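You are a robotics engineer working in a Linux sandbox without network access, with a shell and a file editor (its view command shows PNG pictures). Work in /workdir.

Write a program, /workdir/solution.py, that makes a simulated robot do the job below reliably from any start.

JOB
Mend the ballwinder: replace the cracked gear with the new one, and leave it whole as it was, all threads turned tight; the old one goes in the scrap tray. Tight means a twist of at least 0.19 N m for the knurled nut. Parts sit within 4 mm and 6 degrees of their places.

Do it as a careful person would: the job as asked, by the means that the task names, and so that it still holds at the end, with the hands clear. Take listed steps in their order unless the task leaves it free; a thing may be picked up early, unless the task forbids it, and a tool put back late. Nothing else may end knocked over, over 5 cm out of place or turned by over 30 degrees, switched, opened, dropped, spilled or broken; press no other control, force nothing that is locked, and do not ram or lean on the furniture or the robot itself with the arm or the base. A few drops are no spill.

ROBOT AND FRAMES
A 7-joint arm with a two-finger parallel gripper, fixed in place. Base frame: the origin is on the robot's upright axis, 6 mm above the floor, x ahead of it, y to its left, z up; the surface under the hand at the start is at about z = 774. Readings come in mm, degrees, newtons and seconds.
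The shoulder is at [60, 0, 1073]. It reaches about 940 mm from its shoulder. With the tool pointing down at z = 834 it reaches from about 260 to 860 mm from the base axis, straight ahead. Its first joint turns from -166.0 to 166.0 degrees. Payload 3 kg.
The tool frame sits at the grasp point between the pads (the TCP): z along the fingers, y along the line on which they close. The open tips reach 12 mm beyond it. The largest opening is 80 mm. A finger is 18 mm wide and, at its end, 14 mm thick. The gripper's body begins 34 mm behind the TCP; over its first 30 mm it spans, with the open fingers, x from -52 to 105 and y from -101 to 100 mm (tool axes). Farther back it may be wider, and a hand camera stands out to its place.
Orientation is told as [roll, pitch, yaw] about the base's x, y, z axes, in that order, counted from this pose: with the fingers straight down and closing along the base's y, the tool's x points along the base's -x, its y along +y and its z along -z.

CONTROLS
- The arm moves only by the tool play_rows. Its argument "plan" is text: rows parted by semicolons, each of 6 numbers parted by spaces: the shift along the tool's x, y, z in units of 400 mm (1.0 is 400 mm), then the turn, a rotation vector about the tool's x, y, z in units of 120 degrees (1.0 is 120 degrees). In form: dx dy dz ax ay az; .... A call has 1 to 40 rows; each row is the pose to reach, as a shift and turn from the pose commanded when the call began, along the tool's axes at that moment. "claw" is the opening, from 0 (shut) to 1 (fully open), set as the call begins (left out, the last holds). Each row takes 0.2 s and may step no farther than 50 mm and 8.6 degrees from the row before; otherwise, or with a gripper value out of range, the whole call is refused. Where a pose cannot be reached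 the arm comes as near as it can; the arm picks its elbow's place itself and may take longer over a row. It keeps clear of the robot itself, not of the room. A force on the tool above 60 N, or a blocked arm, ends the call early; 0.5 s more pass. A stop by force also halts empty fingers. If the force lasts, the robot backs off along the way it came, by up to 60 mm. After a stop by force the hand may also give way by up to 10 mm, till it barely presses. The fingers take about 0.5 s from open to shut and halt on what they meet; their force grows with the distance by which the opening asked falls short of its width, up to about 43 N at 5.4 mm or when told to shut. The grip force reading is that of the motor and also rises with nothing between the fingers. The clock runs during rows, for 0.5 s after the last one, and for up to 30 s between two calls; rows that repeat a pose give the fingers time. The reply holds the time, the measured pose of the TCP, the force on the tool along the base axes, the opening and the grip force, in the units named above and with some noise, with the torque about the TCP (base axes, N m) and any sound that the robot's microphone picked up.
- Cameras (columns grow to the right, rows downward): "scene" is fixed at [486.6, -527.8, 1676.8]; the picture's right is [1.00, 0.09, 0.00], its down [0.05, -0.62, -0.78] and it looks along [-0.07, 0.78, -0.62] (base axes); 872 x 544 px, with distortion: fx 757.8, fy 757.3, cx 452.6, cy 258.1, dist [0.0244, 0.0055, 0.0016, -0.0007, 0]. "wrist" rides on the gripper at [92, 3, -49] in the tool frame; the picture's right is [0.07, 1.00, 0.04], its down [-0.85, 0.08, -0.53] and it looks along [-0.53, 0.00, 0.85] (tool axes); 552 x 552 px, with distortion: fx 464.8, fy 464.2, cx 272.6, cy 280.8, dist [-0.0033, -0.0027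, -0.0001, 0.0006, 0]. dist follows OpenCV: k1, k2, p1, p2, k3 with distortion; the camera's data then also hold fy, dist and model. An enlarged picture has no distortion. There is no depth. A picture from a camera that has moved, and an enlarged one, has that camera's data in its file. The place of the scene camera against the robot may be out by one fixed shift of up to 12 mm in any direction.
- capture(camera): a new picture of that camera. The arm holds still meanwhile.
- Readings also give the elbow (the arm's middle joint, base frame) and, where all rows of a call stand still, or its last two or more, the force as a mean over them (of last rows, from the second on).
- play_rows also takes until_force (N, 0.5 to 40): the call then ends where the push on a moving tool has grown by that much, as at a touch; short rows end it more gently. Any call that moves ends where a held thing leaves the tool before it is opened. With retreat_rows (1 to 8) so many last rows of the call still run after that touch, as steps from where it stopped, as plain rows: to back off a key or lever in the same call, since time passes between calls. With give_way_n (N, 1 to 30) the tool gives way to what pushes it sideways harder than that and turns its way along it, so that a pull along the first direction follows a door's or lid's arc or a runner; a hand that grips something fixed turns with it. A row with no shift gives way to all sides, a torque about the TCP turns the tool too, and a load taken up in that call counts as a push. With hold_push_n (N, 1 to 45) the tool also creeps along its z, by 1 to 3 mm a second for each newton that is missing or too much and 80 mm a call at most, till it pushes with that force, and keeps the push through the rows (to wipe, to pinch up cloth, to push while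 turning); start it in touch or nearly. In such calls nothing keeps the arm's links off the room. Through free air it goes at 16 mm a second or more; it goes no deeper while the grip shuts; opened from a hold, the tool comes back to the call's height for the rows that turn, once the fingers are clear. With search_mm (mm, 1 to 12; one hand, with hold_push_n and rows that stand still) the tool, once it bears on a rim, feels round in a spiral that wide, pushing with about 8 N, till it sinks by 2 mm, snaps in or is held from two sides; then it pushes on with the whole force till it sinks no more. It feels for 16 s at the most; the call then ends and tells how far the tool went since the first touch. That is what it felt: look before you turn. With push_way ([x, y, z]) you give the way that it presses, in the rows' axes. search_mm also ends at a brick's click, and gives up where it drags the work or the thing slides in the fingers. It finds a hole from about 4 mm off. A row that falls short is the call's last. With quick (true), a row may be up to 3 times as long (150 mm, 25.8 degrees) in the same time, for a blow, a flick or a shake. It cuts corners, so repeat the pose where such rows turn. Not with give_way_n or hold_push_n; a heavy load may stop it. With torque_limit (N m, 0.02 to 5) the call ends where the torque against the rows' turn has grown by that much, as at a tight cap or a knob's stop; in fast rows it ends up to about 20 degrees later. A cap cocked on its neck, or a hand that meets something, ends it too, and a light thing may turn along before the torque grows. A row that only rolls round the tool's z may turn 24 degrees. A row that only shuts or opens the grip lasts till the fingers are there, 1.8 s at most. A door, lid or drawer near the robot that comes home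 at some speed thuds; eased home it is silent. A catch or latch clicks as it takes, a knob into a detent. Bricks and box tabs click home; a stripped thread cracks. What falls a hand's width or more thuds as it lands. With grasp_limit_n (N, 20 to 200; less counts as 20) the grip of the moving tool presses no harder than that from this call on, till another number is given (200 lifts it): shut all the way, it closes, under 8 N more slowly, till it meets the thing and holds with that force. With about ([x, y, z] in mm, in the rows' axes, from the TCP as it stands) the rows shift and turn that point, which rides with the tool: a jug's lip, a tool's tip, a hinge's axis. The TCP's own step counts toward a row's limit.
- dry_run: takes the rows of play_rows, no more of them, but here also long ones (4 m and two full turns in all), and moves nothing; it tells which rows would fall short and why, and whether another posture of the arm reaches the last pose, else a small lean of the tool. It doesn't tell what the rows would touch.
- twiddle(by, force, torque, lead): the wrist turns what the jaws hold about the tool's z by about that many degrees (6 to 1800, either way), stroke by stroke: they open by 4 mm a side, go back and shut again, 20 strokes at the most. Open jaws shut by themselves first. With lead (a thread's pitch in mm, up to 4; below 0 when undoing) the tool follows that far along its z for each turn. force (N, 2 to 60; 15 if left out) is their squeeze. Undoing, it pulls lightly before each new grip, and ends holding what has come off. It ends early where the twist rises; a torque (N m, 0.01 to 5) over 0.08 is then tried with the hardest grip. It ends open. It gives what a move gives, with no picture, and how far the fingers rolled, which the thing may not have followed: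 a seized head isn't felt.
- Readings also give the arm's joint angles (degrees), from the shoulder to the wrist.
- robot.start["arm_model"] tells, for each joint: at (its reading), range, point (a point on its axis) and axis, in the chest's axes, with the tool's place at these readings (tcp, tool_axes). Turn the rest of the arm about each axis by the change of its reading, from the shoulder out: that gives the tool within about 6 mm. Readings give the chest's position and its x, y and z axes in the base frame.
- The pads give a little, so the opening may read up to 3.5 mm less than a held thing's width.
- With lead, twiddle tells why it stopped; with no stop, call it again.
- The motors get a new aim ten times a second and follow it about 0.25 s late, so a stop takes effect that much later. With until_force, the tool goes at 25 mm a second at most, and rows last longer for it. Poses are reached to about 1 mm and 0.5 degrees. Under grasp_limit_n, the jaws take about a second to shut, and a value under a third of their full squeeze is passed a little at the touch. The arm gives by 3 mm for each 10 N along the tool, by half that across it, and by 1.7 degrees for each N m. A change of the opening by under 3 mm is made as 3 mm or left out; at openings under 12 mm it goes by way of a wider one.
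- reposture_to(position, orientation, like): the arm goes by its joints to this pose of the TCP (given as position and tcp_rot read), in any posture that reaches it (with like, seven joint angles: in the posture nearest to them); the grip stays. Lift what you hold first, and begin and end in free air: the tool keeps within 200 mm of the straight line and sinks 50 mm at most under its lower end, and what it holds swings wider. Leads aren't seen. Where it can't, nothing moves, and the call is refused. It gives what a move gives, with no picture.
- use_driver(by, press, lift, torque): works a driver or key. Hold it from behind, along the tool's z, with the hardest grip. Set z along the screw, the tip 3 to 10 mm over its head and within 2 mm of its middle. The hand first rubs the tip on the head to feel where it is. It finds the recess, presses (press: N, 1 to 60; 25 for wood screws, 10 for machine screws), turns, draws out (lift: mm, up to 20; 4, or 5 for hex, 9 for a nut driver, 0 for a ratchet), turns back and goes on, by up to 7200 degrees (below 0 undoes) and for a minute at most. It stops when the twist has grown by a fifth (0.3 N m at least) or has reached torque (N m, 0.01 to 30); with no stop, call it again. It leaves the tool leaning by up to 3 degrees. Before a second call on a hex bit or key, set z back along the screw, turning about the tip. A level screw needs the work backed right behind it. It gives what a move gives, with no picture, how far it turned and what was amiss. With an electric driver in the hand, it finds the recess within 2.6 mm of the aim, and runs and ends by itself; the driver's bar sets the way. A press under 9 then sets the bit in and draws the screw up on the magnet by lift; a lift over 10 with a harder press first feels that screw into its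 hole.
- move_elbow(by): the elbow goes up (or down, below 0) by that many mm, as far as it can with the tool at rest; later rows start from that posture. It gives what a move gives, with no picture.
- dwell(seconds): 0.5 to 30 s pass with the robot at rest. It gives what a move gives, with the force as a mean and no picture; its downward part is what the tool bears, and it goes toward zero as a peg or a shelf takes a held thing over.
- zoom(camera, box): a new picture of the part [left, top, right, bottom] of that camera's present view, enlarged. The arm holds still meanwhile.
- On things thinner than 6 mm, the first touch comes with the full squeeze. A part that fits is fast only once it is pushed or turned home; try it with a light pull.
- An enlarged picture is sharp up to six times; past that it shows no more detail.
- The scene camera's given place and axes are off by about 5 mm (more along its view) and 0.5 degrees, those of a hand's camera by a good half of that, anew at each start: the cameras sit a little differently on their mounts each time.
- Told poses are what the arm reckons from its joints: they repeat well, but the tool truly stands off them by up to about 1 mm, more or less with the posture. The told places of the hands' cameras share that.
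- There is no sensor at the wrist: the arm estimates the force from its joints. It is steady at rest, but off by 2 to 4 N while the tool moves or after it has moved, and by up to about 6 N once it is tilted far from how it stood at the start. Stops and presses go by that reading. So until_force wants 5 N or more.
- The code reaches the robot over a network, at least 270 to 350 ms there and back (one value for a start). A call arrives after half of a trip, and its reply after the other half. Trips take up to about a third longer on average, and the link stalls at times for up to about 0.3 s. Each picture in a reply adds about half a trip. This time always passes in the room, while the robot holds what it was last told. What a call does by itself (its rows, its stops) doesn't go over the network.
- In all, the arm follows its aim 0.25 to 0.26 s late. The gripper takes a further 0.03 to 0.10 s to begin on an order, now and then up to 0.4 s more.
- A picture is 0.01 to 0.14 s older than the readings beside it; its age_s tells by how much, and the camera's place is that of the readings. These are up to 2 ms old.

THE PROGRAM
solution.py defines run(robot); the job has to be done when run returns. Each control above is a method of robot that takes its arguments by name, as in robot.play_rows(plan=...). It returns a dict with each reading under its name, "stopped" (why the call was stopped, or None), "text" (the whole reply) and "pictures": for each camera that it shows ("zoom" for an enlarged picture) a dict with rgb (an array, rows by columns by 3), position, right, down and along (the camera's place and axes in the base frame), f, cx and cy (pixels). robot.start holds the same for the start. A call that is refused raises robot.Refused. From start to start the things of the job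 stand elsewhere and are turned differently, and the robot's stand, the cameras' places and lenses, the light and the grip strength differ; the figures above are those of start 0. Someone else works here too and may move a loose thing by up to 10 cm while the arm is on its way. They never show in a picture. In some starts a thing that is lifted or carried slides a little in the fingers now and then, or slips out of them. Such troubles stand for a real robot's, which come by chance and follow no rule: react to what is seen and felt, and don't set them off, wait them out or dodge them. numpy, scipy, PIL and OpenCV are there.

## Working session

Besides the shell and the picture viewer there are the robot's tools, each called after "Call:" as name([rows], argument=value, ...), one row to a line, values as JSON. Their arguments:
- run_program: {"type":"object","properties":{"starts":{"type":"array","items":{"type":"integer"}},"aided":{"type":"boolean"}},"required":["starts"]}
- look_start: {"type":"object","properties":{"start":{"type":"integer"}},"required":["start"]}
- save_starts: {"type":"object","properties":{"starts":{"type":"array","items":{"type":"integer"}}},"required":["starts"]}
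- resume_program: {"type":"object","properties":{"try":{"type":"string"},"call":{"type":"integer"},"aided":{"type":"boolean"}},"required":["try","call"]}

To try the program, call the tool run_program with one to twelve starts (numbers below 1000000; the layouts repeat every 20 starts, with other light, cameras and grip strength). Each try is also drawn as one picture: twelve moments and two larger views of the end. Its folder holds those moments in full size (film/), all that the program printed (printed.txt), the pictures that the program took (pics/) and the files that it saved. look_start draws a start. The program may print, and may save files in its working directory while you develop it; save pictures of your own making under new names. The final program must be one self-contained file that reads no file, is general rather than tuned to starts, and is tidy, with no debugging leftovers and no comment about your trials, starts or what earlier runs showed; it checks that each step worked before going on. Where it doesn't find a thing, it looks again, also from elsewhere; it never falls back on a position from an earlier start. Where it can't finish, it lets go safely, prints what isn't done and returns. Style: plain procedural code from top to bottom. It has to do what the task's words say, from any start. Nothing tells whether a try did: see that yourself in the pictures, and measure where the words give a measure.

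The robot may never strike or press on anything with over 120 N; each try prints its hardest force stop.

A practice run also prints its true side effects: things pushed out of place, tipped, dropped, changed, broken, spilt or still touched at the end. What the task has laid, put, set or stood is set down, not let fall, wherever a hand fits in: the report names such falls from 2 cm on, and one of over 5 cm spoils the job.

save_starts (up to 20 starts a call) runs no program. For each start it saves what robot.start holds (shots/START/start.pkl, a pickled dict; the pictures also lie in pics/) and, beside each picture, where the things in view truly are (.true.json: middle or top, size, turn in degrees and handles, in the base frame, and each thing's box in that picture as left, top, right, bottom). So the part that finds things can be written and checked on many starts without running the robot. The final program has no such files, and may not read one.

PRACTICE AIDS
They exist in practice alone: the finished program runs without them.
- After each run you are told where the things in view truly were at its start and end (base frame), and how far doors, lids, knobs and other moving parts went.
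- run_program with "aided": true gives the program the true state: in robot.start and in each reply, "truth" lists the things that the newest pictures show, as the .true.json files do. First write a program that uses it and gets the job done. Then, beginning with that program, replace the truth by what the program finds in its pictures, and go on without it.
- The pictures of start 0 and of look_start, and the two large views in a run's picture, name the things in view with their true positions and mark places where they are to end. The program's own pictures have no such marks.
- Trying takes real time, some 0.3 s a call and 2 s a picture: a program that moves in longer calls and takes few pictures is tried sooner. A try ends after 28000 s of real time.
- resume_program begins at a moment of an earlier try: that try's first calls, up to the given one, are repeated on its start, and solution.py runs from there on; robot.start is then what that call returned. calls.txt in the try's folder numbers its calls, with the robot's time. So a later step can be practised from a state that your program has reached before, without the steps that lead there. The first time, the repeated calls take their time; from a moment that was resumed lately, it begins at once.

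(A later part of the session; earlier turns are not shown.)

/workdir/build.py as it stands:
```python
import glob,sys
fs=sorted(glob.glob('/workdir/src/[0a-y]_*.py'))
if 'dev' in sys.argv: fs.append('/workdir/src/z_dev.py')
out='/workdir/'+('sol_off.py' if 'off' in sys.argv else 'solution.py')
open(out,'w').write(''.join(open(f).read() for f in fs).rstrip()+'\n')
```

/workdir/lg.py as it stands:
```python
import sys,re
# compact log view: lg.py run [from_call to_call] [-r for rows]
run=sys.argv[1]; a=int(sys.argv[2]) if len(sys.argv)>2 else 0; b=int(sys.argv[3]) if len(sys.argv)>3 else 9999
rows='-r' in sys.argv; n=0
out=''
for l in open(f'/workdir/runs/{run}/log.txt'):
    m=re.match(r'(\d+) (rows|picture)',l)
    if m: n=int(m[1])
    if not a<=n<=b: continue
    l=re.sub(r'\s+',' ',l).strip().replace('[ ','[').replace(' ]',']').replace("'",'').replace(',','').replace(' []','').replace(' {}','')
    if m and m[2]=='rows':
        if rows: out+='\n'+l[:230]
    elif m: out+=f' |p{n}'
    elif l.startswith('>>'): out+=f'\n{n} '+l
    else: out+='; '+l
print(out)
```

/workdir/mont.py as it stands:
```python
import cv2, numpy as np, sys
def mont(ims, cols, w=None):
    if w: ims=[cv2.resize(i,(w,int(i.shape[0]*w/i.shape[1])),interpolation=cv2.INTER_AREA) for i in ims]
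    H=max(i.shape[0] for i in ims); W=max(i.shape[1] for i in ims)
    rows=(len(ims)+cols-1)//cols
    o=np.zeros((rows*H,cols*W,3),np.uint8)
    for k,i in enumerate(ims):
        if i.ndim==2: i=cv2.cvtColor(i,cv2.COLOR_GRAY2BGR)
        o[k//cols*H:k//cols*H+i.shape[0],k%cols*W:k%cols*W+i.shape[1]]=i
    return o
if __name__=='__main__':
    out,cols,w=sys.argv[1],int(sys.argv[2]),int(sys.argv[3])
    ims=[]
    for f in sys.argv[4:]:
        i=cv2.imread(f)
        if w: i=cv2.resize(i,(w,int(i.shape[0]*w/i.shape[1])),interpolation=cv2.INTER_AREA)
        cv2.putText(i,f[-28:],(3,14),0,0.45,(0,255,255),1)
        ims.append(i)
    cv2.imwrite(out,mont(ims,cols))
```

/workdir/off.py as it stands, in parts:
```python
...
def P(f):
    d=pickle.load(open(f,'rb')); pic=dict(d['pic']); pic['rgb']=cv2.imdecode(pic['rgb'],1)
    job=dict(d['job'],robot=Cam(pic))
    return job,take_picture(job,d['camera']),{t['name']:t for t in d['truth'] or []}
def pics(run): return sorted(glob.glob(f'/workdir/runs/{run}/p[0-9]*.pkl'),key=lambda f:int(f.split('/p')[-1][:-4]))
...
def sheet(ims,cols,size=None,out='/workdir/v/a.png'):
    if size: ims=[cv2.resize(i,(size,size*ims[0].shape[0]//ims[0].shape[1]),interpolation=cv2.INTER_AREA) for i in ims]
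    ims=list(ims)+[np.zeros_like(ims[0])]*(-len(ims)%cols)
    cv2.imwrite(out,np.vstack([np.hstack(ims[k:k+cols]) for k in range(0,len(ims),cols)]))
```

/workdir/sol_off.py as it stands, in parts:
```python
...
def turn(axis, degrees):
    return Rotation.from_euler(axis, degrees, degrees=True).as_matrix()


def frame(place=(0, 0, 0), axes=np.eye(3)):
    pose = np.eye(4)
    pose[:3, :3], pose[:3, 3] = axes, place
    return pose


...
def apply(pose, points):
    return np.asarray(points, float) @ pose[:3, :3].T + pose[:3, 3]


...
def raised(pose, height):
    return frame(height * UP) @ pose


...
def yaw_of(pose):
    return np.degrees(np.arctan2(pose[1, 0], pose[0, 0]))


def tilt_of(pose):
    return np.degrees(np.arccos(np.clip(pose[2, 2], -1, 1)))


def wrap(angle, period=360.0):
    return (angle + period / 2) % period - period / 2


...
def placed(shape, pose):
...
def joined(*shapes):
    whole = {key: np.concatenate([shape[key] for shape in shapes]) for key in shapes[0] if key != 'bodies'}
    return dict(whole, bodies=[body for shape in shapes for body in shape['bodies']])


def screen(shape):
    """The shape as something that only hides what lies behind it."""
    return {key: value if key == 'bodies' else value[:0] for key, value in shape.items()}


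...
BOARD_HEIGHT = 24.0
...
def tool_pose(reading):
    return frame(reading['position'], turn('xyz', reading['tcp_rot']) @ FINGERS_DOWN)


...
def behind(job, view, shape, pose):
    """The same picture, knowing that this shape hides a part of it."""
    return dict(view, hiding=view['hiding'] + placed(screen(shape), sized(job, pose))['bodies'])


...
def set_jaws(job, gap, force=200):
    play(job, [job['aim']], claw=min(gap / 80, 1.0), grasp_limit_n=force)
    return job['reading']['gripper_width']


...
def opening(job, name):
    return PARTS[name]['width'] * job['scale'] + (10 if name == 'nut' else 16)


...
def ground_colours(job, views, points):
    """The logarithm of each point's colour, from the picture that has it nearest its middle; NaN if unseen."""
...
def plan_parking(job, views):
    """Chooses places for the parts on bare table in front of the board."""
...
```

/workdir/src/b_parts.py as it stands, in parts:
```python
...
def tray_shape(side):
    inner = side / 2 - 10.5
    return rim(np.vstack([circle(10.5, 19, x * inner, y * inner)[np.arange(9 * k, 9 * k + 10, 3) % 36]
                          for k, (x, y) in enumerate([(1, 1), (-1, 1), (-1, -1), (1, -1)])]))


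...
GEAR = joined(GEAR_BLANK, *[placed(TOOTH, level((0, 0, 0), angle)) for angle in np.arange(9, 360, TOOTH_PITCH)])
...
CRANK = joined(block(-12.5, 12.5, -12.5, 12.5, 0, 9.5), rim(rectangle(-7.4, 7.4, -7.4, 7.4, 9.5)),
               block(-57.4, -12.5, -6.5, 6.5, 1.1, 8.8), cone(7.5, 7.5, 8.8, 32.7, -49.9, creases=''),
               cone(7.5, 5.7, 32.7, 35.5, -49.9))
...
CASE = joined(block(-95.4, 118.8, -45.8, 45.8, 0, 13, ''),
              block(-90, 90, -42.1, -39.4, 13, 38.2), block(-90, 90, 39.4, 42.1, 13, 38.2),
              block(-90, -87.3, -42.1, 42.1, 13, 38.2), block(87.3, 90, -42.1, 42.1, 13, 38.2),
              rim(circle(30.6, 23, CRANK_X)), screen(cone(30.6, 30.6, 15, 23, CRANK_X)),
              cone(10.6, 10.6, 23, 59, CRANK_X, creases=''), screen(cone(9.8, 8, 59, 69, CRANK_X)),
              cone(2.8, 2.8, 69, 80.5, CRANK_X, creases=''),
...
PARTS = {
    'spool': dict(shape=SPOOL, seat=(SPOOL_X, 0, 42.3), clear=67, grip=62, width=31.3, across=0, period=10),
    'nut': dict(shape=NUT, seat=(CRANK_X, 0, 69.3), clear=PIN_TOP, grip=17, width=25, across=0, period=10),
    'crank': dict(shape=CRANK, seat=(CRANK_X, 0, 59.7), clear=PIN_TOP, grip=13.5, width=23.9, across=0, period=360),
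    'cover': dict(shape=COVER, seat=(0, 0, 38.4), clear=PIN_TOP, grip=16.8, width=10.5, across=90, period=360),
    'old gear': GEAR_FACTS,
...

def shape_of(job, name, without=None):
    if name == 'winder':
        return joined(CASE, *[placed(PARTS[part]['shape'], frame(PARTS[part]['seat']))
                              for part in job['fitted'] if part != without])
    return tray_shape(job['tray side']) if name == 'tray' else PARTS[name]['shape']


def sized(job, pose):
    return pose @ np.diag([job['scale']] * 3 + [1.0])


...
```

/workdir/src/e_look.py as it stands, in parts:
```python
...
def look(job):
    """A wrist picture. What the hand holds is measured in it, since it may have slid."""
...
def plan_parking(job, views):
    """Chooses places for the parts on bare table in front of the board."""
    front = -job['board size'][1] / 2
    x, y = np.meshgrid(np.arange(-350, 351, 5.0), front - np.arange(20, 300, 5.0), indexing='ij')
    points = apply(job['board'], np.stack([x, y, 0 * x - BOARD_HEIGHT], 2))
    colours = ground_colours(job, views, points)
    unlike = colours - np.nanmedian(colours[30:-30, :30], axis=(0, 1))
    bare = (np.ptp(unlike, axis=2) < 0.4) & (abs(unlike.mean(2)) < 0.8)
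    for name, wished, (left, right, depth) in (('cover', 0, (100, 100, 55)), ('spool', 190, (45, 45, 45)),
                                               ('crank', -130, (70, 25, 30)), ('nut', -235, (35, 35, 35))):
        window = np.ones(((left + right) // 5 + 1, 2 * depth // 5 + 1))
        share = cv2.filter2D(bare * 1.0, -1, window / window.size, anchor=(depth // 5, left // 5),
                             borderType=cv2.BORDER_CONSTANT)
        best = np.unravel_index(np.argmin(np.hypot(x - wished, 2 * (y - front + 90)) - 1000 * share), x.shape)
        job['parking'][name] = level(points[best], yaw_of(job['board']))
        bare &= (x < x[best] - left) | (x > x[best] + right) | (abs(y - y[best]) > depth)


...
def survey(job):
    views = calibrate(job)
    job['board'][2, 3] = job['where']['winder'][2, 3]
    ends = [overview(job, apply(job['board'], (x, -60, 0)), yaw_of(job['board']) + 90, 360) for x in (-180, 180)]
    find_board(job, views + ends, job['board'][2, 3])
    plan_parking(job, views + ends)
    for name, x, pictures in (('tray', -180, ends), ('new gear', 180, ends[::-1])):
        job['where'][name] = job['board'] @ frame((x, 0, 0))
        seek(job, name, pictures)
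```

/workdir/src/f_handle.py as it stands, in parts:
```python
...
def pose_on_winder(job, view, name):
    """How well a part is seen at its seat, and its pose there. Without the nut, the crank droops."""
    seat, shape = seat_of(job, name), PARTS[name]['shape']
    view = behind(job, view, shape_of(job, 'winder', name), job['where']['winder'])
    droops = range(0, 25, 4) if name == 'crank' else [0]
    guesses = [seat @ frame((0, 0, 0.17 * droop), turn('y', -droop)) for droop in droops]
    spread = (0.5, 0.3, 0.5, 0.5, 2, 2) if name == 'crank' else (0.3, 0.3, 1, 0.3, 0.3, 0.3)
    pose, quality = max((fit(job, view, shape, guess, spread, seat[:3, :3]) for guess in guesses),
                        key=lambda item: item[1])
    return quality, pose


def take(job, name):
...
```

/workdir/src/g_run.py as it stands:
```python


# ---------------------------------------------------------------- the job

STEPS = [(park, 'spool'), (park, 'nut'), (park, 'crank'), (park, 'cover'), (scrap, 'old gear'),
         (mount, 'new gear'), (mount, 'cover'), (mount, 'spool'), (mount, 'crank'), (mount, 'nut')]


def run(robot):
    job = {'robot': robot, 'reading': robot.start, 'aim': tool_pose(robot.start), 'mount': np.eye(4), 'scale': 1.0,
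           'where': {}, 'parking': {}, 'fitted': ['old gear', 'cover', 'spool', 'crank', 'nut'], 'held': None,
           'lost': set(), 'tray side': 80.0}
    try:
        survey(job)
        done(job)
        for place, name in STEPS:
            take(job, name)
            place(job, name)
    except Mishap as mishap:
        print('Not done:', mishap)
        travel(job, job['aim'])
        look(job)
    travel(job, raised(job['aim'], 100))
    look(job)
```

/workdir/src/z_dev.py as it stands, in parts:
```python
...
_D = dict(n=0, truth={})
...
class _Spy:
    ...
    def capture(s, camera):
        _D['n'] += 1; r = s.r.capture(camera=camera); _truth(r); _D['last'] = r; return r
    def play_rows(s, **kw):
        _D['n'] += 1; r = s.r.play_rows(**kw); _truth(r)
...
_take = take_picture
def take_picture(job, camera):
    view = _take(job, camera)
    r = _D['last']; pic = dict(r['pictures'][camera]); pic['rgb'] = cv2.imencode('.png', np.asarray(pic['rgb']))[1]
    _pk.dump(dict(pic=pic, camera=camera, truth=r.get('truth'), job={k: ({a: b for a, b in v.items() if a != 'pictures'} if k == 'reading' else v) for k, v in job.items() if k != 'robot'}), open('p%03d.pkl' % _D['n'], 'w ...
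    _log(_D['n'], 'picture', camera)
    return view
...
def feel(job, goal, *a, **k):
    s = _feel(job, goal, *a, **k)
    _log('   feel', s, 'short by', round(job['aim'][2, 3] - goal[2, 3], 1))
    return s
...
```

View /workdir/v/a.png

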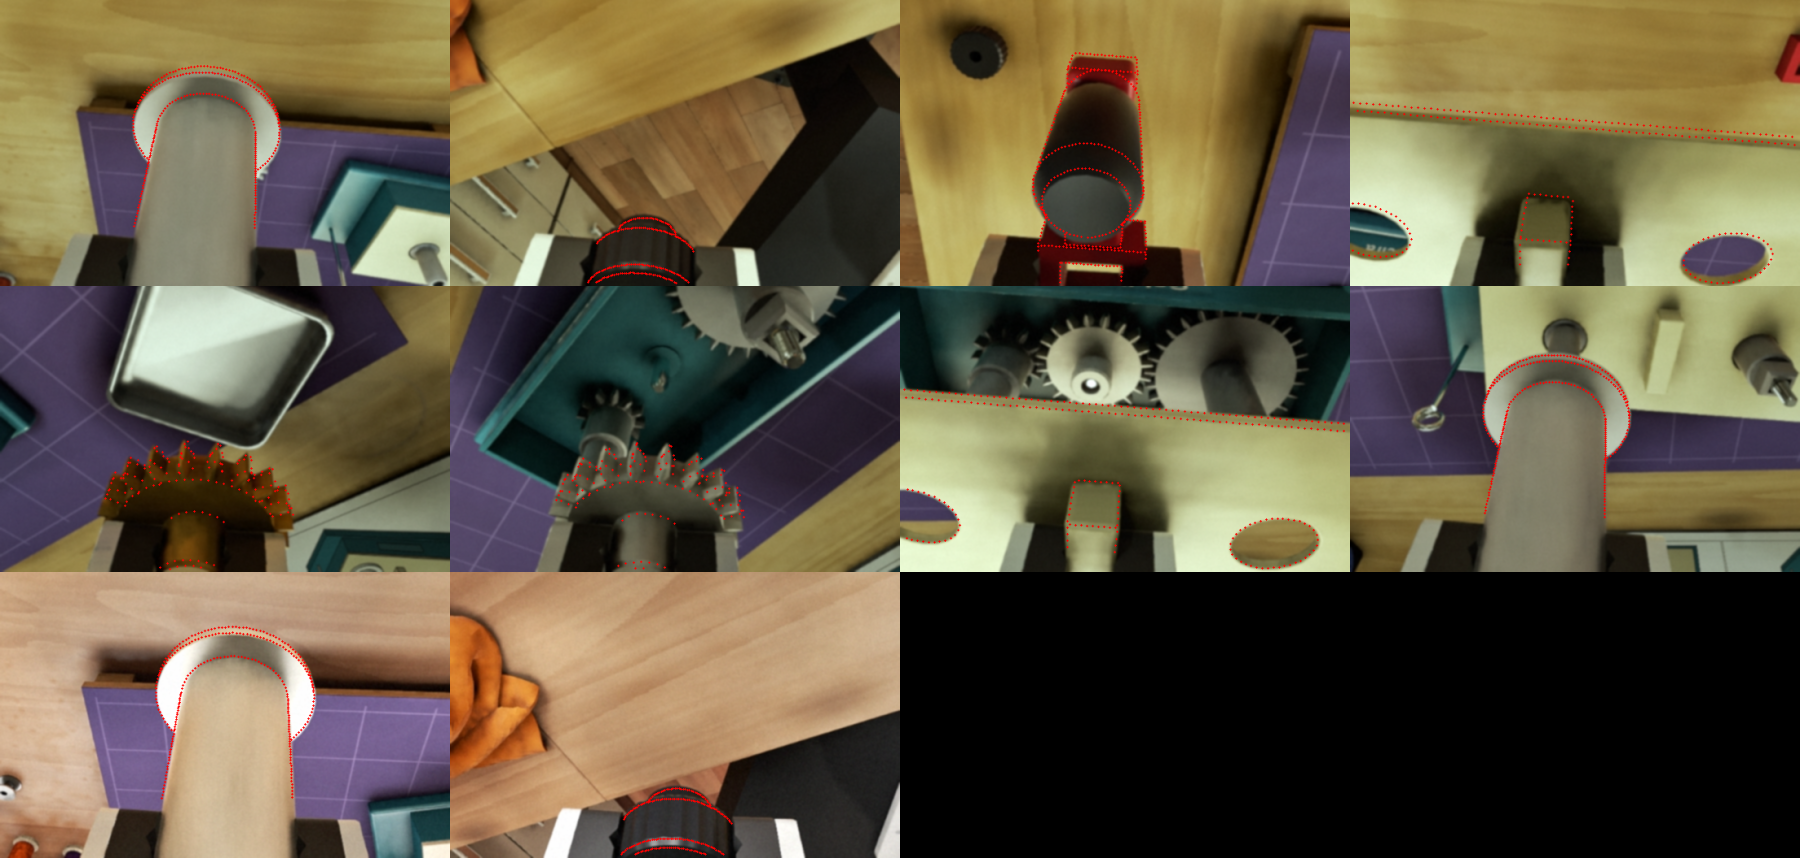

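```bash
cd /workdir && cat > t6.py <<'EOF'
from off import *
ims=[]
for r in sys.argv[1:]:
    X=[P(f) for f in pics(r)[2:11]]; job=X[-1][0]; views=[v for j,v,_ in X if not j['parking']]
    front = -job['board size'][1] / 2
    x, y = np.meshgrid(np.arange(-350, 351, 5.0), front - np.arange(20, 300, 5.0), indexing='ij')
    points = apply(job['board'], np.stack([x, y, 0 * x - BOARD_HEIGHT], 2))
    colours = ground_colours(job, views, points)
    unlike = colours - np.nanmedian(colours[30:-30, :30], axis=(0, 1))
    bare = (np.ptp(unlike, axis=2) < 0.4) & (abs(unlike.mean(2)) < 0.8)
    im=np.nan_to_num(np.exp(colours)-8).clip(0,255).astype(np.uint8)[...,::-1]
    m=np.dstack([bare*255]*3).astype(np.uint8)
    plan_parking(job,views)
    for n,p in job['parking'].items():
        k=np.unravel_index(np.argmin(np.linalg.norm(points-p[:3,3],axis=2)),x.shape); m[k[0]-1:k[0]+2,k[1]-1:k[1]+2]=(0,0,255)
    ims.append(cv2.resize(np.hstack([im.transpose(1,0,2),m.transpose(1,0,2)]),None,fx=2,fy=2,interpolation=0))
sheet(ims,min(3,len(ims)))
EOF
python3 t6.py 014_start0 014_start1
```

```text
(no output)
```

View /workdir/v/a.png

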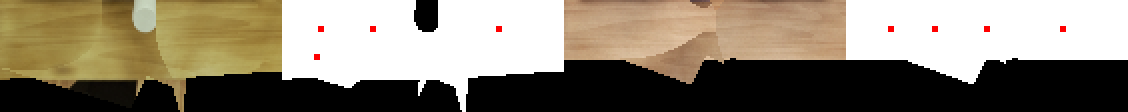

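```bash
cd /workdir && python3 - <<'EOF'
p='src/b_parts.py'; s=open(p).read()
a=s.index('def shape_of'); b=s.index('def sized')
s=s[:a]+'''def drooping(degrees):
    """The crank's pose on its seat, where without the nut its arm sinks."""
    return frame((0.15 * degrees, 0, 0.15 * degrees), turn('y', -degrees))


def shape_of(job, name, without=None):
    if name != 'winder':
        return tray_shape(job['tray side']) if name == 'tray' else PARTS[name]['shape']
    shapes = {part: PARTS[part]['shape'] for part in job['fitted'] if part != without}
    if 'crank' in shapes and 'nut' not in job['fitted']:
        shapes['crank'] = placed(screen(CRANK), drooping(9))
    return joined(CASE, *[placed(shape, frame(PARTS[part]['seat'])) for part, shape in shapes.items()])


'''+s[b:]
open(p,'w').write(s)
p='src/e_look.py'; s=open(p).read()
s=s.replace("(x, -60, 0)), yaw_of(job['board']) + 90, 360) for x in (-180, 180)]","(x, -90, 0)), yaw_of(job['board']) + 90, 360) for x in (-160, 160)]")
s=s.replace("plan_parking(job, views + ends)","plan_parking(job, [behind(job, view, shape_of(job, 'winder'), job['where']['winder']) for view in ends])")
s=s.replace("front - np.arange(20, 300, 5.0)","front - np.arange(20, 160, 5.0)").replace("colours[30:-30, :30]","colours[30:-30]").replace("2 * (y - front + 90)","3 * (y - front + 80)").replace("('nut', -235, (35, 35, 35))","('nut', -240, (30, 30, 30))")
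open(p,'w').write(s)
p='src/f_handle.py'; s=open(p).read()
s=s.replace("seat @ frame((0, 0, 0.17 * droop), turn('y', -droop))","seat @ drooping(droop)")
open(p,'w').write(s)
p='src/g_run.py'; s=open(p).read()
s=s.replace('''            take(job, name)
            place(job, name)
''','''            carry_out(job, place, name)
''').replace('''def run(robot):''','''def carry_out(job, place, name):
    for attempt in range(3):
        try:
            if job['held'] != name:
                take(job, name)
            return place(job, name)
        except Mishap as mishap:
            print('call', _D['n'], mishap)
            _log('!!', mishap)
            look(job)
            if attempt == 2 or 'not found' in str(mishap):
                raise
            if not job['held']:
                set_jaws(job, opening(job, name))
            feel(job, raised(job['aim'], 30), stride=4)


def run(robot):''')
open(p,'w').write(s)
p='src/z_dev.py'; s=open(p).read()
s=s.replace('''        return r
def _log''','''        job = _D.get('job')
        if job and job['held'] and r.get('truth'):
            t = [t for t in r['truth'] if t['name'] == _NAMES[job['held']]]
            if t:
                tool = tool_pose(r); v = (GEAR if 'gear' in job['held'] else PARTS[job['held']]['shape'])['start']
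                off = apply(np.linalg.inv(tool), t[0]['centre']) - apply(sized(job, job['grip']), (v.min(0) + v.max(0)) / 2)
                dt = t[0]['tilt'] - tilt_of(tool @ job['grip'])
                if np.linalg.norm(off) > 2.2 or abs(dt) > 2.5:
                    _log('   INHAND', _D['n'], off.round(1), 'tilt', t[0]['tilt'], 'yaw', round(wrap(t[0]['yaw'] - yaw_of(tool @ job['grip']))))
        return r
_NAMES = {'spool': 'winding spool', 'nut': 'knurled nut', 'crank': 'crank', 'cover': 'gear cover', 'old gear': 'cracked gear', 'new gear': 'new gear'}
def _log''').replace("    view = _take(job, camera)\n","    view = _take(job, camera); _D['job'] = job\n")
open(p,'w').write(s)
EOF
python3 build.py dev && python3 -c "import solution"
```

```text
(no output)
```

Call:
run_program(starts=[2,3,4,5], aided=true)

```text
start 2: the program ran to its end; ended at 334 s after 145 calls; force stops 0; side effects: ww gear is still touched; picture: runs/015_start2/film.png
truly, at the start (base frame, mm): ballwinder base middle [240.0, 539.0, 850.0], turned 6.0 degrees; large gear middle [182.0, 532.0, 851.0], turned 6.0 degrees; new gear middle [407.0, 535.0, 821.0], turned 133.0 degrees; gear cover middle [229.0, 537.0, 855.0], turned 6.0 degrees; winding spool middle [275.0, 543.0, 890.0], turned 6.0 degrees; crank middle [160.0, 530.0, 886.0], turned -174.0 degrees; knurled nut middle [182.0, 532.0, 886.0], turned 6.0 degrees; scrap top [-4.0, 636.0, 815.0], turned 168.0 degrees; purple project board middle [226.0, 588.0, 798.0], turned 3.0 degrees; scrap tray middle [-4.0, 636.0, 821.0], turned 168.0 degrees
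truly, at the end (base frame, mm): ballwinder base middle [240.0, 538.0, 850.0], turned 6.0 degrees; large gear middle [181.0, 531.0, 851.0], turned 4.0 degrees; small gear middle [275.0, 542.0, 850.0], turned 3.0 degrees; new gear middle [239.0, 537.0, 1007.0], turned 84.0 degrees; gear cover middle [234.0, 392.0, 793.0], turned 3.0 degrees; winding spool middle [425.0, 402.0, 824.0], turned -17.0 degrees; crank middle [84.0, 385.0, 803.0], turned -178.0 degrees; knurled nut middle [-5.0, 380.0, 794.0], turned -146.0 degrees; cracked gear middle [-3.0, 638.0, 825.0], turned 26.0 degrees; scrap top [-4.0, 636.0, 815.0], turned 168.0 degrees; purple project board middle [226.0, 588.0, 798.0], turned 3.0 degrees; scrap tray middle [-4.0, 636.0, 821.0], turned 168.0 degrees; ballwinder leaflet middle [100.0, 904.0, 919.0], turned 4.0 degrees; tape measure middle [459.0, 853.0, 821.0], turned -27.0 degrees; spare bobbin middle [603.0, 623.0, 791.0], turned -10.0 degrees; starch bottle middle [346.0, 942.0, 898.0], turned -26.0 degrees
truly, parts that move: iron heat dial turns from 0 (shut) to 270 (open) degrees: 0 at the start, 0 to 0 on the way, 0 at the end; bobbin winder start key slides from 0 (shut) to 2 (open) mm: -0 at the start, -0 to -0 on the way, -0 at the end
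scale 0.975 true 0.978 err [-0.7 -0.1  0.5] yaw 0.4 mount [ 1.4 -2.1 -7.  -0.3  0.4 -0. ] board [-1. -2.] -0.2 [606. 231.] [604.0, 229.0, 24.0]
call 130 the new gear does not go onto its seat
call 135 the new gear does not go onto its seat
call 140 the new gear does not go onto its seat
Not done: the new gear does not go onto its seat

start 3: the program ran to its end; ended at 462 s after 202 calls; force stops 0; side effects: ww nut is still touched; picture: runs/015_start3/film.png
truly, at the start (base frame, mm): ballwinder base middle [215.0, 607.0, 834.0], turned -16.0 degrees; large gear middle [159.0, 622.0, 835.0], turned -16.0 degrees; new gear middle [440.0, 521.0, 804.0], turned 150.0 degrees; gear cover middle [204.0, 610.0, 839.0], turned -16.0 degrees; winding spool middle [250.0, 597.0, 874.0], turned -16.0 degrees; crank middle [137.0, 628.0, 869.0], turned 165.0 degrees; knurled nut middle [159.0, 622.0, 870.0], turned -16.0 degrees; scrap top [17.0, 624.0, 798.0], turned 3.0 degrees; purple project board middle [258.0, 580.0, 782.0], turned 3.0 degrees; scrap tray middle [17.0, 624.0, 803.0], turned 3.0 degrees; starch bottle trigger middle [394.0, 892.0, 951.0], turned to -0.0 degrees (shut 0.0, open 20.0)
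truly, at the end (base frame, mm): ballwinder base middle [216.0, 606.0, 834.0], turned -16.0 degrees; large gear middle [159.0, 622.0, 835.0], turned -15.0 degrees; gear cover middle [205.0, 610.0, 839.0], turned -16.0 degrees; winding spool middle [251.0, 597.0, 874.0], turned -16.0 degrees; crank middle [136.0, 628.0, 868.0], turned 165.0 degrees; knurled nut middle [160.0, 623.0, 1034.0], turned 10.0 degrees; cracked gear middle [16.0, 623.0, 808.0], turned 3.0 degrees; scrap top [17.0, 624.0, 798.0], turned 3.0 degrees; purple project board middle [258.0, 580.0, 782.0], turned 3.0 degrees; scrap tray middle [17.0, 624.0, 803.0], turned 3.0 degrees; ballwinder leaflet middle [130.0, 893.0, 903.0], turned 0.0 degrees; starch bottle trigger middle [394.0, 892.0, 951.0], turned to -0.0 degrees (shut 0.0, open 20.0); iron heat dial middle [-162.0, 756.0, 850.0], turned to 0.0 degrees (shut 0.0, open 270.0); tape measure middle [459.0, 792.0, 804.0], turned -87.0 degrees; iron middle [-162.0, 741.0, 846.0], turned 90.0 degrees; starch bottle middle [415.0, 914.0, 883.0], turned 46.0 degrees
truly, parts that move: starch bottle trigger turns from 0 (shut) to 20 (open) degrees: -0 at the start, -0 to -0 on the way, -0 at the end; iron heat dial turns from 0 (shut) to 270 (open) degrees: 0 at the start, 0 to 0 on the way, 0 at the end
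scale 0.978 true 0.983 err [-0.1 -0.3  1. ] yaw 0.7 mount [-1.2  1.2 -1.2 -0.1  0.   0.1] board [-0. -1.] -0.1 [592. 221.] [591.0, 218.0, 23.0]
call 187 the nut does not go onto its seat
call 192 the nut does not go onto its seat
call 197 the nut does not go onto its seat
Not done: the nut does not go onto its seat

start 4: the program ran to its end; ended at 700 s after 306 calls; force stops 0; side effects: none; picture: runs/015_start4/film.png
truly, at the start (base frame, mm): ballwinder base middle [285.0, 643.0, 839.0], turned -20.0 degrees; large gear middle [227.0, 664.0, 841.0], turned -20.0 degrees; new gear middle [472.0, 595.0, 809.0], turned -175.0 degrees; gear cover middle [273.0, 647.0, 845.0], turned -20.0 degrees; winding spool middle [320.0, 630.0, 881.0], turned -20.0 degrees; crank middle [205.0, 672.0, 877.0], turned 160.0 degrees; knurled nut middle [227.0, 664.0, 877.0], turned -20.0 degrees; scrap top [79.0, 709.0, 802.0], turned 144.0 degrees; small orange t-shirt middle [-165.0, 543.0, 806.0], its own corners (two of the hem, then the upper outer ends) [[-86.0, 538.0, 776.0], [-158.0, 538.0, 776.0], [-202.0, 647.0, 775.0], [-120.0, 460.0, 775.0]], the middle of its top edge [-245.0, 575.0, 779.0], 20% lying open; button blank middle [-335.0, 595.0, 778.0], turned -4.0 degrees; button blank middle [-396.0, 602.0, 778.0], turned -5.0 degrees; coat button middle [-285.0, 734.0, 781.0], turned 5.0 degrees; coat button middle [-313.0, 738.0, 781.0], turned -4.0 degrees; button dish middle [-298.0, 750.0, 788.0], turned -97.0 degrees; scrap tray middle [79.0, 709.0, 808.0], turned 144.0 degrees; coat button middle [-281.0, 763.0, 781.0], turned -19.0 degrees
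truly, at the end (base frame, mm): ballwinder base middle [284.0, 642.0, 839.0], turned -20.0 degrees; large gear middle [227.0, 663.0, 841.0], turned -20.0 degrees; gear cover middle [273.0, 647.0, 845.0], turned -20.0 degrees; winding spool middle [320.0, 631.0, 881.0], turned -20.0 degrees; crank middle [205.0, 671.0, 877.0], turned 159.0 degrees; knurled nut middle [226.0, 663.0, 877.0], turned 99.0 degrees; cracked gear middle [78.0, 710.0, 813.0], turned 0.0 degrees; scrap top [79.0, 710.0, 802.0], turned 144.0 degrees; purple project board middle [320.0, 648.0, 786.0], turned -4.0 degrees; scrap tray middle [79.0, 710.0, 808.0], turned 144.0 degrees; ballwinder leaflet middle [244.0, 981.0, 907.0], turned -7.0 degrees; iron heat dial middle [-61.0, 877.0, 853.0], turned to 0.0 degrees (shut 0.0, open 270.0); starch bottle trigger middle [525.0, 939.0, 955.0], turned to -0.0 degrees (shut 0.0, open 20.0); iron middle [-62.0, 862.0, 850.0], turned 83.0 degrees
truly, parts that move: iron heat dial turns from 0 (shut) to 270 (open) degrees: 0 at the start, 0 to 0 on the way, 0 at the end; starch bottle trigger turns from 0 (shut) to 20 (open) degrees: -0 at the start, -0 to -0 on the way, -0 at the end
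scale 1.025 true 1.028 err [ 0.2 -0.2  0.4] yaw -0.2 mount [ 1.8 -0.7  5.1 -0.3  0.1  0.3] board [-0. -1.] -0.0 [609. 216.] [607.0, 213.0, 23.0]

start 5: the program ran to its end; ended at 561 s after 196 calls; force stops 0; side effects: ww spool is still touched; picture: runs/015_start5/film.png
truly, at the start (base frame, mm): ballwinder base middle [552.0, 344.0, 835.0], turned -35.0 degrees; large gear middle [504.0, 378.0, 836.0], turned -35.0 degrees; new gear middle [648.0, 149.0, 805.0], turned -153.0 degrees; gear cover middle [542.0, 351.0, 840.0], turned -35.0 degrees; winding spool middle [581.0, 324.0, 875.0], turned -35.0 degrees; crank middle [485.0, 391.0, 871.0], turned 145.0 degrees; knurled nut middle [504.0, 378.0, 871.0], turned -35.0 degrees; scrap top [447.0, 515.0, 799.0], turned 12.0 degrees; purple project board middle [581.0, 325.0, 783.0], turned -46.0 degrees
truly, at the end (base frame, mm): ballwinder base middle [551.0, 344.0, 835.0], turned -35.0 degrees; large gear middle [503.0, 378.0, 836.0], turned -37.0 degrees; gear cover middle [540.0, 350.0, 852.0], turned -36.0 degrees; winding spool middle [265.0, 525.0, 1092.0], turned -43.0 degrees; crank middle [335.0, 298.0, 789.0], turned 135.0 degrees; knurled nut middle [274.0, 362.0, 780.0], turned -31.0 degrees; cracked gear middle [447.0, 516.0, 809.0], turned -24.0 degrees; scrap top [447.0, 516.0, 799.0], turned 12.0 degrees; small orange t-shirt middle [118.0, 555.0, 803.0], its own corners (two of the hem, then the upper outer ends) [[177.0, 503.0, 773.0], [120.0, 547.0, 773.0], [152.0, 659.0, 773.0], [103.0, 462.0, 773.0]], the middle of its top edge [74.0, 630.0, 777.0], 20% lying open; scrap tray middle [447.0, 516.0, 805.0], turned 12.0 degrees; iron heat dial middle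 [405.0, 756.0, 851.0], turned to 0.0 degrees (shut 0.0, open 270.0); iron middle [394.0, 745.0, 847.0], turned 45.0 degrees
truly, parts that move: starch bottle trigger turns from 0 (shut) to 20 (open) degrees: -0 at the start, -0 to -0 on the way, -0 at the end; iron heat dial turns from 0 (shut) to 270 (open) degrees: 0 at the start, 0 to 0 on the way, 0 at the end; bobbin winder start key slides from 0 (shut) to 2 (open) mm: -0 at the start, -0 to -0 on the way, -0 at the end
scale 0.981 true 0.983 err [ 0.2  0.1 -0.1] yaw -0.1 mount [ 1.2 -2.4 -2.   0.3  0.2  0.2] board [-1. -1.] -0.0 [587. 229.] [585.0, 225.0, 23.0]
call 130 the fingers did not close on the new gear
call 169 the spool does not go onto its seat
call 191 the winder was not found
Not done: the winder was not found
```

```bash
cd /workdir; grep -c INHAND runs/015*/log.txt; python3 lg.py 015_start2 120 141 -r | cut -c1-250 | head -24; python3 lg.py 015_start3 165 197 | cut -c1-500; python3 lg.py 015_start5 122 172 | cut -c1-500; python3 lg.py 015_start4 270 302 -r | cut -c1-210 | grep -v "rows [0-9] t"
```

```text
runs/015_start2/log.txt:10
runs/015_start3/log.txt:16
runs/015_start4/log.txt:5
runs/015_start5/log.txt:0

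120 rows 6 {until_force: 8.0} t 282.4 [-2.4 637.5 865.3] [0.1 -0.2 62.0] F [-1.2 1.3 -1.0] Tz -0.02 w 31.4; feel False short by 0.0
121 rows 2 t 283.6 [-2.3 637.4 918.8] [0.1 -0.2 62.0] F [-1.6 0.1 -1.2] Tz 0.04 w 31.4 |p122; match 288 12 0 [0.78] [-0.2 -0.3 0.1 0. 0. 0.4]
122 >> take new gear
123 rows 12 {claw: 1.0} t 287.7 [406.1 533.9 918.8] [0.1 0.1 25.3] F [-0.8 0.8 -0.8] Tz 0.07 w 79.5 |p124; match 288 12 0 [0.69] [0.5 0.4 0. 0. 0. 0.5]
125 rows 1 {claw: 0.39 grasp_limit_n: 200.0} t 289.8 [405.7 533.8 918.7] [0.0 0.0 25.3] F [-0.8 0.8 -0.9] Tz 0.1 w 31.0 [mean force: [-0.81 0.8 -0.98]]
126 rows 22 {until_force: 8.0} t 295.0 [406.5 533.8 831.6] [0.0 0.0 25.3] F [-1.3 0.1 1.0] Tz 0.09 w 31.0; lower 0.0
127 rows 1 {claw: 0.0 grasp_limit_n: 200.0} t 296.2 [406.5 533.9 831.7] [0.0 0.0 25.3] F [-1.3 0.2 1.3] Tz 0.09 w 14.9 [mean force: [-1.31 0.18 1.16]]
127 >> mount new gear
128 rows 8 t 298.6 [237.2 537.2 920.6] [-0.3 0.2 42.1] F [-0.8 0.9 -0.3] Tz 0.07 w 14.9; INHAND 128 [-1.2 0.1 2.6] tilt 0 yaw 112 |p129; match 672 12 4 [0.72 0.36] [-0.3 -0.1 0.1 0. 0. 0.]
130 rows 28 {until_force: 8.0} t 305.4 [236.7 537.8 849.4] [0.0 0.1 41.8] F [-0.8 0.9 1.5] Tz 0.22 w 14.9 ["stopped in row 27: the force on the tool changed by as much as was asked; the commanded pose now lies on the rows line as ; INHAND 130 [-0.4 -
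132 rows 8 {until_force: 8.0} t 308.3 [236.7 537.6 878.8] [0.0 0.1 41.8] F [-0.3 0.9 0.2] Tz 0.06 w 14.9; INHAND 132 [-0.5 0.1 2.8] tilt 0 yaw 112; feel False short by 0.0
132 >> mount new gear
133 rows 3 t 309.7 [237.3 537.9 921.3] [0.1 0.0 42.4] F [-0.8 -0.2 0.1] Tz -0.01 w 14.9; INHAND 133 [-0.6 -0.4 3.3] tilt 0 yaw 112 |p134; match 672 12 4 [0.73] [0.2 0.2 0.1 0. 0. 0.]
135 rows 37 {until_force: 8.0} t 318.2 [236.7 537.8 849.5] [0.0 0.0 -29.0] F [-0.8 1.7 1.7] Tz 0.09 w 14.9 ["stopped in row 36: the force on the tool changed by as much as was asked; the commanded pose now lies on the rows line as; INHAND 135 [-1. 0.
137 rows 8 {until_force: 8.0} t 321.1 [237.4 537.4 879.7] [0.0 -0.1 -29.0] F [-0.4 0.9 0.0] Tz 0.13 w 14.9; INHAND 137 [-0.7 -0.1 2.7] tilt 0 yaw 112; feel False short by 0.0
137 >> mount new gear
138 rows 3 t 322.4 [237.6 537.2 920.8] [0.1 0.0 -29.5] F [-1.5 0.3 -0.8] Tz 0.09 w 14.9; INHAND 138 [-0.4 -0. 2.8] tilt 0 yaw 112 |p139; match 672 12 4 [0.77] [-0.2 -0.3 -0. 0. 0. -0.]
140 rows 29 {until_force: 8.0} t 329.5 [236.9 537.7 849.5] [0.2 0.0 -28.0] F [-1.1 0.8 1.0] Tz 0.1 w 14.9 ["stopped in row 28: the force on the tool changed by as much as was asked; the commanded pose now lies on the rows line as ; INHAND 140 [-0.8 0
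 |p165; match 1380 12 4 [0.68 0.43] [0. -0. 0.1 0. 0. -0.]; pose_on_winder spool (0.8 array([0.1 -0.3 0.4 -0.1 -0.1 -0.]))
165 >> take crank |p167; match 244 12 4 [0.7 0.41] [0.1 -1.7 -0.3 0. 0. 0.8]; lower 0.0
170 >> mount crank |p172; match 1380 12 4 [0.52 0.34] [-0.3 0.2 0.3 0. 0. -0.1]; INHAND 173 [0.2 0.2 2.8] tilt 0 yaw 180; lower 1.1; INHAND 174 [-0.7 -0.2 2.8] tilt 0 yaw 179; feel False short by 0.0 |p179; match 1380 12 4 [0.67 0.39] [0.1 0.1 0. 0. 0. -0.]; pose_on_winder crank (0.54 array([0.3 -1.  -0.1 -0.3 -8.2 0.3]))
179 >> take nut |p181; match 360 12 0 [0.84] [-0.4 -0.3 0. 0. 0. -0.1]; lower 0.0
184 >> mount nut; INHAND 185 [-1.1 -0.1 4.9] tilt 0 yaw -22 |p186; match 1380 12 4 [0.72 0.4] [-0.5 -0.3 0.3 0. 0. -0.]; INHAND 187 [-1.2 -0.1 5.] tilt 0 yaw -22; lower 15.4; !! the nut does not go onto its seat |p188; INHAND 189 [-1.6 -0.2 5.5] tilt 0 yaw -22; feel False short by 0.0
189 >> mount nut; INHAND 190 [-1.3 -0.7 5.5] tilt 0 yaw -22 |p191; match 1380 12 4 [0.71 0.4] [0.1 0.1 0.1 0. 0. -0.]; INHAND 192 [-0.7 -0.1 5.1] tilt 0 yaw -22; lower 15.4; !! the nut does not go onto its seat |p193; INHAND 194 [-0.7 -0. 5.1] tilt 0 yaw -22; feel False short by 0.0
194 >> mount nut; INHAND 195 [-0.9 -0.8 5.5] tilt 0 yaw -22 |p196; match 1380 12 4 [0.7] [-0. -0. 0.1 0. 0. -0.]; INHAND 197 [-0.4 -0.5 5.1] tilt 0 yaw -22; lower 15.3; !! the nut does not go onto its seat
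; feel False short by 0.0 |p125; match 288 12 0 [0.72] [0.6 -0.4 0.5 0. -0. -0.4]
125 >> take new gear |p127; match 288 12 0 [0.74] [0.4 0.5 0.2 0. 0. -0.2]; lower 0.0; !! the fingers did not close on the new gear |p131; feel False short by 0.0
133 >> take new gear |p135; match 288 12 0 [0.11] [2. 7.1 -0. 0. 0. 0.]
135 >> seek new gear; match 288 250 0 [0.72 0.19 0.19] [25.7 47.7 0.1 0. 0. 0.1] |p137; match 288 12 0 [0.75] [0.6 0.1 0.1 0. 0. 0.]; lower 0.0
140 >> mount new gear |p142; match 672 12 4 [0.77] [-0. -0.1 0.2 0. 0. -0.]; lower 0.8; feel False short by 0.0 |p148; match 960 12 4 [0.77] [-0. 0.1 -0.3 0. 0. 0.]; pose_on_winder new gear (0.78 array([-0.2 0.1 0.4 0.1 -0.2 -0.]))
148 >> take cover |p150; match 96 12 4 [0.75 0.23] [0.6 0. -0. 0. 0. 0.1]; lower 0.0
153 >> mount cover |p155; match 960 12 4 [0.53] [0.1 -0. 0.1 0. 0. 0.1]; lower 0.2; feel False short by 0.0 |p161; match 1056 12 4 [0.62] [0.1 -0.3 -0.3 0. 0. -0.1]; pose_on_winder cover (0.89 array([0.2 -0.2 0.2 -0.1 -0.  -0.]))
161 >> take spool |p163; match 324 12 0 [0.79] [-0.6 -0.8 1.2 0. 0. -0.5]; lower 0.0
166 >> mount spool |p168; match 1056 12 4 [0.52] [0.2 -0.2 -0. 0. 0. -0.]; lower 19.7; !! the spool does not go onto its seat |p170; feel False short by 0.0
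171 >> mount spool

271 rows 11 {claw: 0.0 grasp_limit_n: 20.0 torque_limit: 0.25} t 631.5 [226.3 664.7 888.1] [0.2 0.0 -34.3] F [-0.4 0.8 3.1] Tz 0.01 w 26.6
272 rows 1 {claw: 0.45 grasp_limit_n: 200.0} t 633.2 [226.3 664.7 888.0] [0.2 0.0 -34.3] F [0.2 -0.5 -0.6] Tz 0.01 w 35.6 [mean force: [0.17 -0.48 -0.45]]
274 rows 11 {claw: 0.0 grasp_limit_n: 20.0 torque_limit: 0.25} t 639.8 [226.6 664.6 887.9] [0.3 0.2 -34.3] F [-0.5 -1.8 4.2] Tz 0.02 w 26.6
275 rows 1 {claw: 0.45 grasp_limit_n: 200.0} t 641.2 [226.8 664.4 887.9] [0.3 0.2 -34.3] F [-0.3 -0.7 0.3] Tz 0.0 w 35.8 [mean force: [-0.24 -0.6 0.43]]
277 rows 11 {claw: 0.0 grasp_limit_n: 20.0 torque_limit: 0.25} t 646.6 [227.0 664.2 887.8] [0.3 0.0 -34.4] F [-1.2 -1.4 3.9] Tz 0.06 w 25.2
278 rows 1 {claw: 0.45 grasp_limit_n: 200.0} t 648.2 [227.0 664.2 887.7] [0.2 0.2 -34.4] F [-0.5 -1.0 -0.2] Tz 0.01 w 35.0 [mean force: [-0.42 -0.9 -0.13]]
280 rows 11 {claw: 0.0 grasp_limit_n: 20.0 torque_limit: 0.25} t 654.2 [226.5 664.7 887.1] [0.3 0.0 -34.3] F [-0.8 1.2 3.1] Tz -0.02 w 26.9
281 rows 1 {claw: 0.45 grasp_limit_n: 200.0} t 655.4 [226.4 664.5 885.9] [0.2 0.0 -34.2] F [-1.1 1.1 0.5] Tz 0.02 w 35.8 [mean force: [-0.85 1.0 1.36]]
283 rows 11 {claw: 0.0 grasp_limit_n: 20.0 torque_limit: 0.25} t 660.8 [226.6 664.4 886.5] [0.2 -0.1 -34.5] F [-1.1 -2.3 2.3] Tz 0.06 w 26.0
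284 rows 1 {claw: 0.45 grasp_limit_n: 200.0} t 662.0 [226.8 664.0 885.6] [0.2 -0.1 -33.9] F [0.4 -0.5 0.4] Tz 0.21 w 35.0 [mean force: [0.04 -1.08 0.9]]
286 rows 11 {claw: 0.0 grasp_limit_n: 20.0 torque_limit: 0.25} t 668.0 [227.3 663.7 886.6] [0.2 0.0 -34.3] F [0.7 -3.5 3.5] Tz 0.09 w 25.2
287 rows 1 {claw: 0.45 grasp_limit_n: 200.0} t 669.7 [227.3 663.5 886.4] [0.3 0.0 -34.3] F [-0.7 -0.9 0.5] Tz 0.04 w 35.0 [mean force: [-0.68 -0.8 0.59]]
289 rows 11 {claw: 0.0 grasp_limit_n: 20.0 torque_limit: 0.25} t 674.6 [227.0 664.1 885.9] [0.2 0.0 3.3] F [-0.1 -0.2 0.7] Tz 0.25 w 25.2 [stopped in row 8: the torque grew by the amount asked; the commanded po
290 rows 1 {claw: 0.45 grasp_limit_n: 200.0} t 675.8 [227.0 664.0 885.8] [0.2 -0.1 3.3] F [-0.2 -0.5 -0.1] Tz 0.09 w 35.0 [mean force: [-0.18 -0.43 -0.1]]
292 rows 6 {claw: 0.0 grasp_limit_n: 200.0 torque_limit: 0.55} t 679.5 [226.3 664.2 888.3] [0.3 -0.2 22.6] F [-0.3 -2.4 5.6] Tz 0.27 w 26.3
293 rows 1 {claw: 0.45 grasp_limit_n: 200.0} t 681.0 [226.1 663.8 884.8] [0.1 -0.1 22.2] F [-1.2 0.5 0.5] Tz 0.02 w 35.3 [mean force: [-1.03 0.17 0.9]]
295 rows 6 {claw: 0.0 grasp_limit_n: 200.0 torque_limit: 0.55} t 684.4 [226.0 664.0 887.7] [0.0 -0.1 22.7] F [1.1 -4.7 7.8] Tz 0.4 w 26.3
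296 rows 1 {claw: 0.45 grasp_limit_n: 200.0} t 686.3 [226.2 663.6 887.6] [0.0 -0.2 22.5] F [0.0 -0.2 -0.6] Tz -0.07 w 36.1 [mean force: [0.04 -0.34 -0.52]]
298 rows 6 {claw: 0.0 grasp_limit_n: 200.0 torque_limit: 0.55} t 689.7 [226.3 663.5 887.9] [0.0 -0.3 22.9] F [-0.4 -1.0 3.6] Tz 0.56 w 25.5
299 rows 1 {claw: 0.45 grasp_limit_n: 200.0} t 691.3 [226.3 663.4 887.8] [0.0 -0.3 22.8] F [-0.3 -1.1 -0.3] Tz 0.09 w 35.6 [mean force: [-0.36 -1.06 -0.28]]
300 rows 1 {claw: 0.45 grasp_limit_n: 200.0} t 692.3 [226.3 663.5 887.9] [0.0 -0.3 22.8] F [-0.4 -1.2 -0.3] Tz 0.1 w 35.6 [mean force: [-0.42 -1.15 -0.32]]
301 rows 6 {until_force: 8.0} t 694.3 [226.5 663.5 914.7] [0.0 -0.3 22.3] F [0.6 -0.6 -1.7] Tz -0.11 w 35.6; feel False short by 0.0
```

```bash
cd /workdir; python3 lg.py 015_start5 166 176 -r | cut -c1-330; python3 lg.py 015_start4 100 200 | grep -E "INHAND|mount nut" | cut -c1-600; grep -h "stopped in row 27" runs/015_start2/log.txt | cut -c120-700; grep -h "torque grew" runs/015_start4/log.txt | cut -c140-600;  python3 mont.py v/a.png 3 520 runs/015_start5/pics/168_wrist.png runs/015_start5/pics/170_wrist.png runs/015_start5/pics/173_wrist.png runs/015_start3/pics/186_wrist.png runs/015_start3/pics/188_wrist.png runs/015_start2/pics/131_wrist.png
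```

```text
166 rows 1 {claw: 0.0 grasp_limit_n: 200.0} t 387.7 [573.4 52.1 833.2] [-0.1 0.0 23.5] F [-0.4 1.4 0.2] Tz 0.07 w 30.1 [mean force: [-0.38 1.32 0.2]]
166 >> mount spool
167 rows 10 t 390.6 [580.7 324.5 952.7] [-0.1 -0.2 45.1] F [0.0 -0.2 -1.6] Tz -0.12 w 30.1 |p168; match 1056 12 4 [0.52] [0.2 -0.2 -0. 0. 0. -0.]
169 rows 25 {until_force: 8.0} t 395.2 [580.5 324.0 916.9] [-0.1 -0.2 45.1] F [0.0 -0.5 0.7] Tz 0.02 w 30.1 ["stopped in row 15: the force on the tool changed by as much as was asked; the commanded pose now lies on the rows line a; lower 19.7; !! the spool does not go onto its seat |p170
171 rows 8 {until_force: 8.0} t 398.3 [580.8 323.9 946.5] [-0.1 -0.2 45.1] F [-1.0 -1.2 -2.4] Tz -0.28 w 30.1; feel False short by 0.0
171 >> mount spool
172 rows 2 t 399.6 [580.8 323.9 952.6] [0.0 0.4 45.6] F [-1.0 -0.2 -2.3] Tz -0.17 w 30.1 |p173; match 1056 12 4 [0.39 0.39] [-0.1 4.9 0. 0. 0. 2.9]
173 >> seek winder; match 1056 250 180 [0.4 0.4 0.39] [1.5 3.9 -0. 0. 0. 3.]
174 rows 5 t 425.4 [474.4 310.0 1014.9] [-0.2 0.1 36.1] F [0.1 -0.7 -0.3] Tz -0.15 w 30.1 |p175; match 1056 250 180 [0.42 0.39 0.39] [-0. 1.4 -0. 0. 0. -0.5]
176 rows 14 t 447.6 [603.8 299.9 1014.5] [0.0 0.2 145.7] F [-1.7 -0.4 -0.2] Tz -0.01 w 30.1
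169 >> mount crank; INHAND 170 [-0.6 0.1 3.] tilt 1 yaw 180 |p171; match 1380 12 4 [0.76 0.29] [-0.2 0.1 0.2 0. 0. 0.]; INHAND 172 [-1.2 0.2 2.8] tilt 1 yaw 180; lower 2.3; INHAND 173 [-1.3 0.1 2.8] tilt 1 yaw 180; feel False short by 0.0 |p178; match 1380 12 4 [0.68 0.32] [0.1 -0. 0.3 0. 0. 0.1]; pose_on_winder crank (0.74 array([0.  -0.3 1.8 0.  -8.3 -0.1]))
183 >> mount nut |p185; match 1380 12 4 [0.73] [-0.4 -0. -0.1 0. 0. 0.]; INHAND 186 [-0.7 -0. 2.3] tilt 0 yaw -22; lower 7.1
186 >> screw_on; INHAND 187 [-0.9 -0.2 2.] tilt 0 yaw -22
pped in row 27: the force on the tool changed by as much as was asked; the commanded pose now lies on the row's line, as far along as the tool got"]
 0.25 w 25.2 ['stopped in row 8: the torque grew by the amount asked; the commanded pose is now the measured one'][ WARN:0@0.018] global loadsave.cpp:275 findDecoder imread_('runs/015_start5/pics/170_wrist.png'): can't open/read file: check file path/integrity
Traceback (most recent call last):
  File "/workdir/mont.py", line 16, in <module>
    if w: i=cv2.resize(i,(w,int(i.shape[0]*w/i.shape[1])),interpolation=cv2.INTER_AREA)
                                ^^^^^^^
AttributeError: 'NoneType' object has no attribute 'shape'
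```

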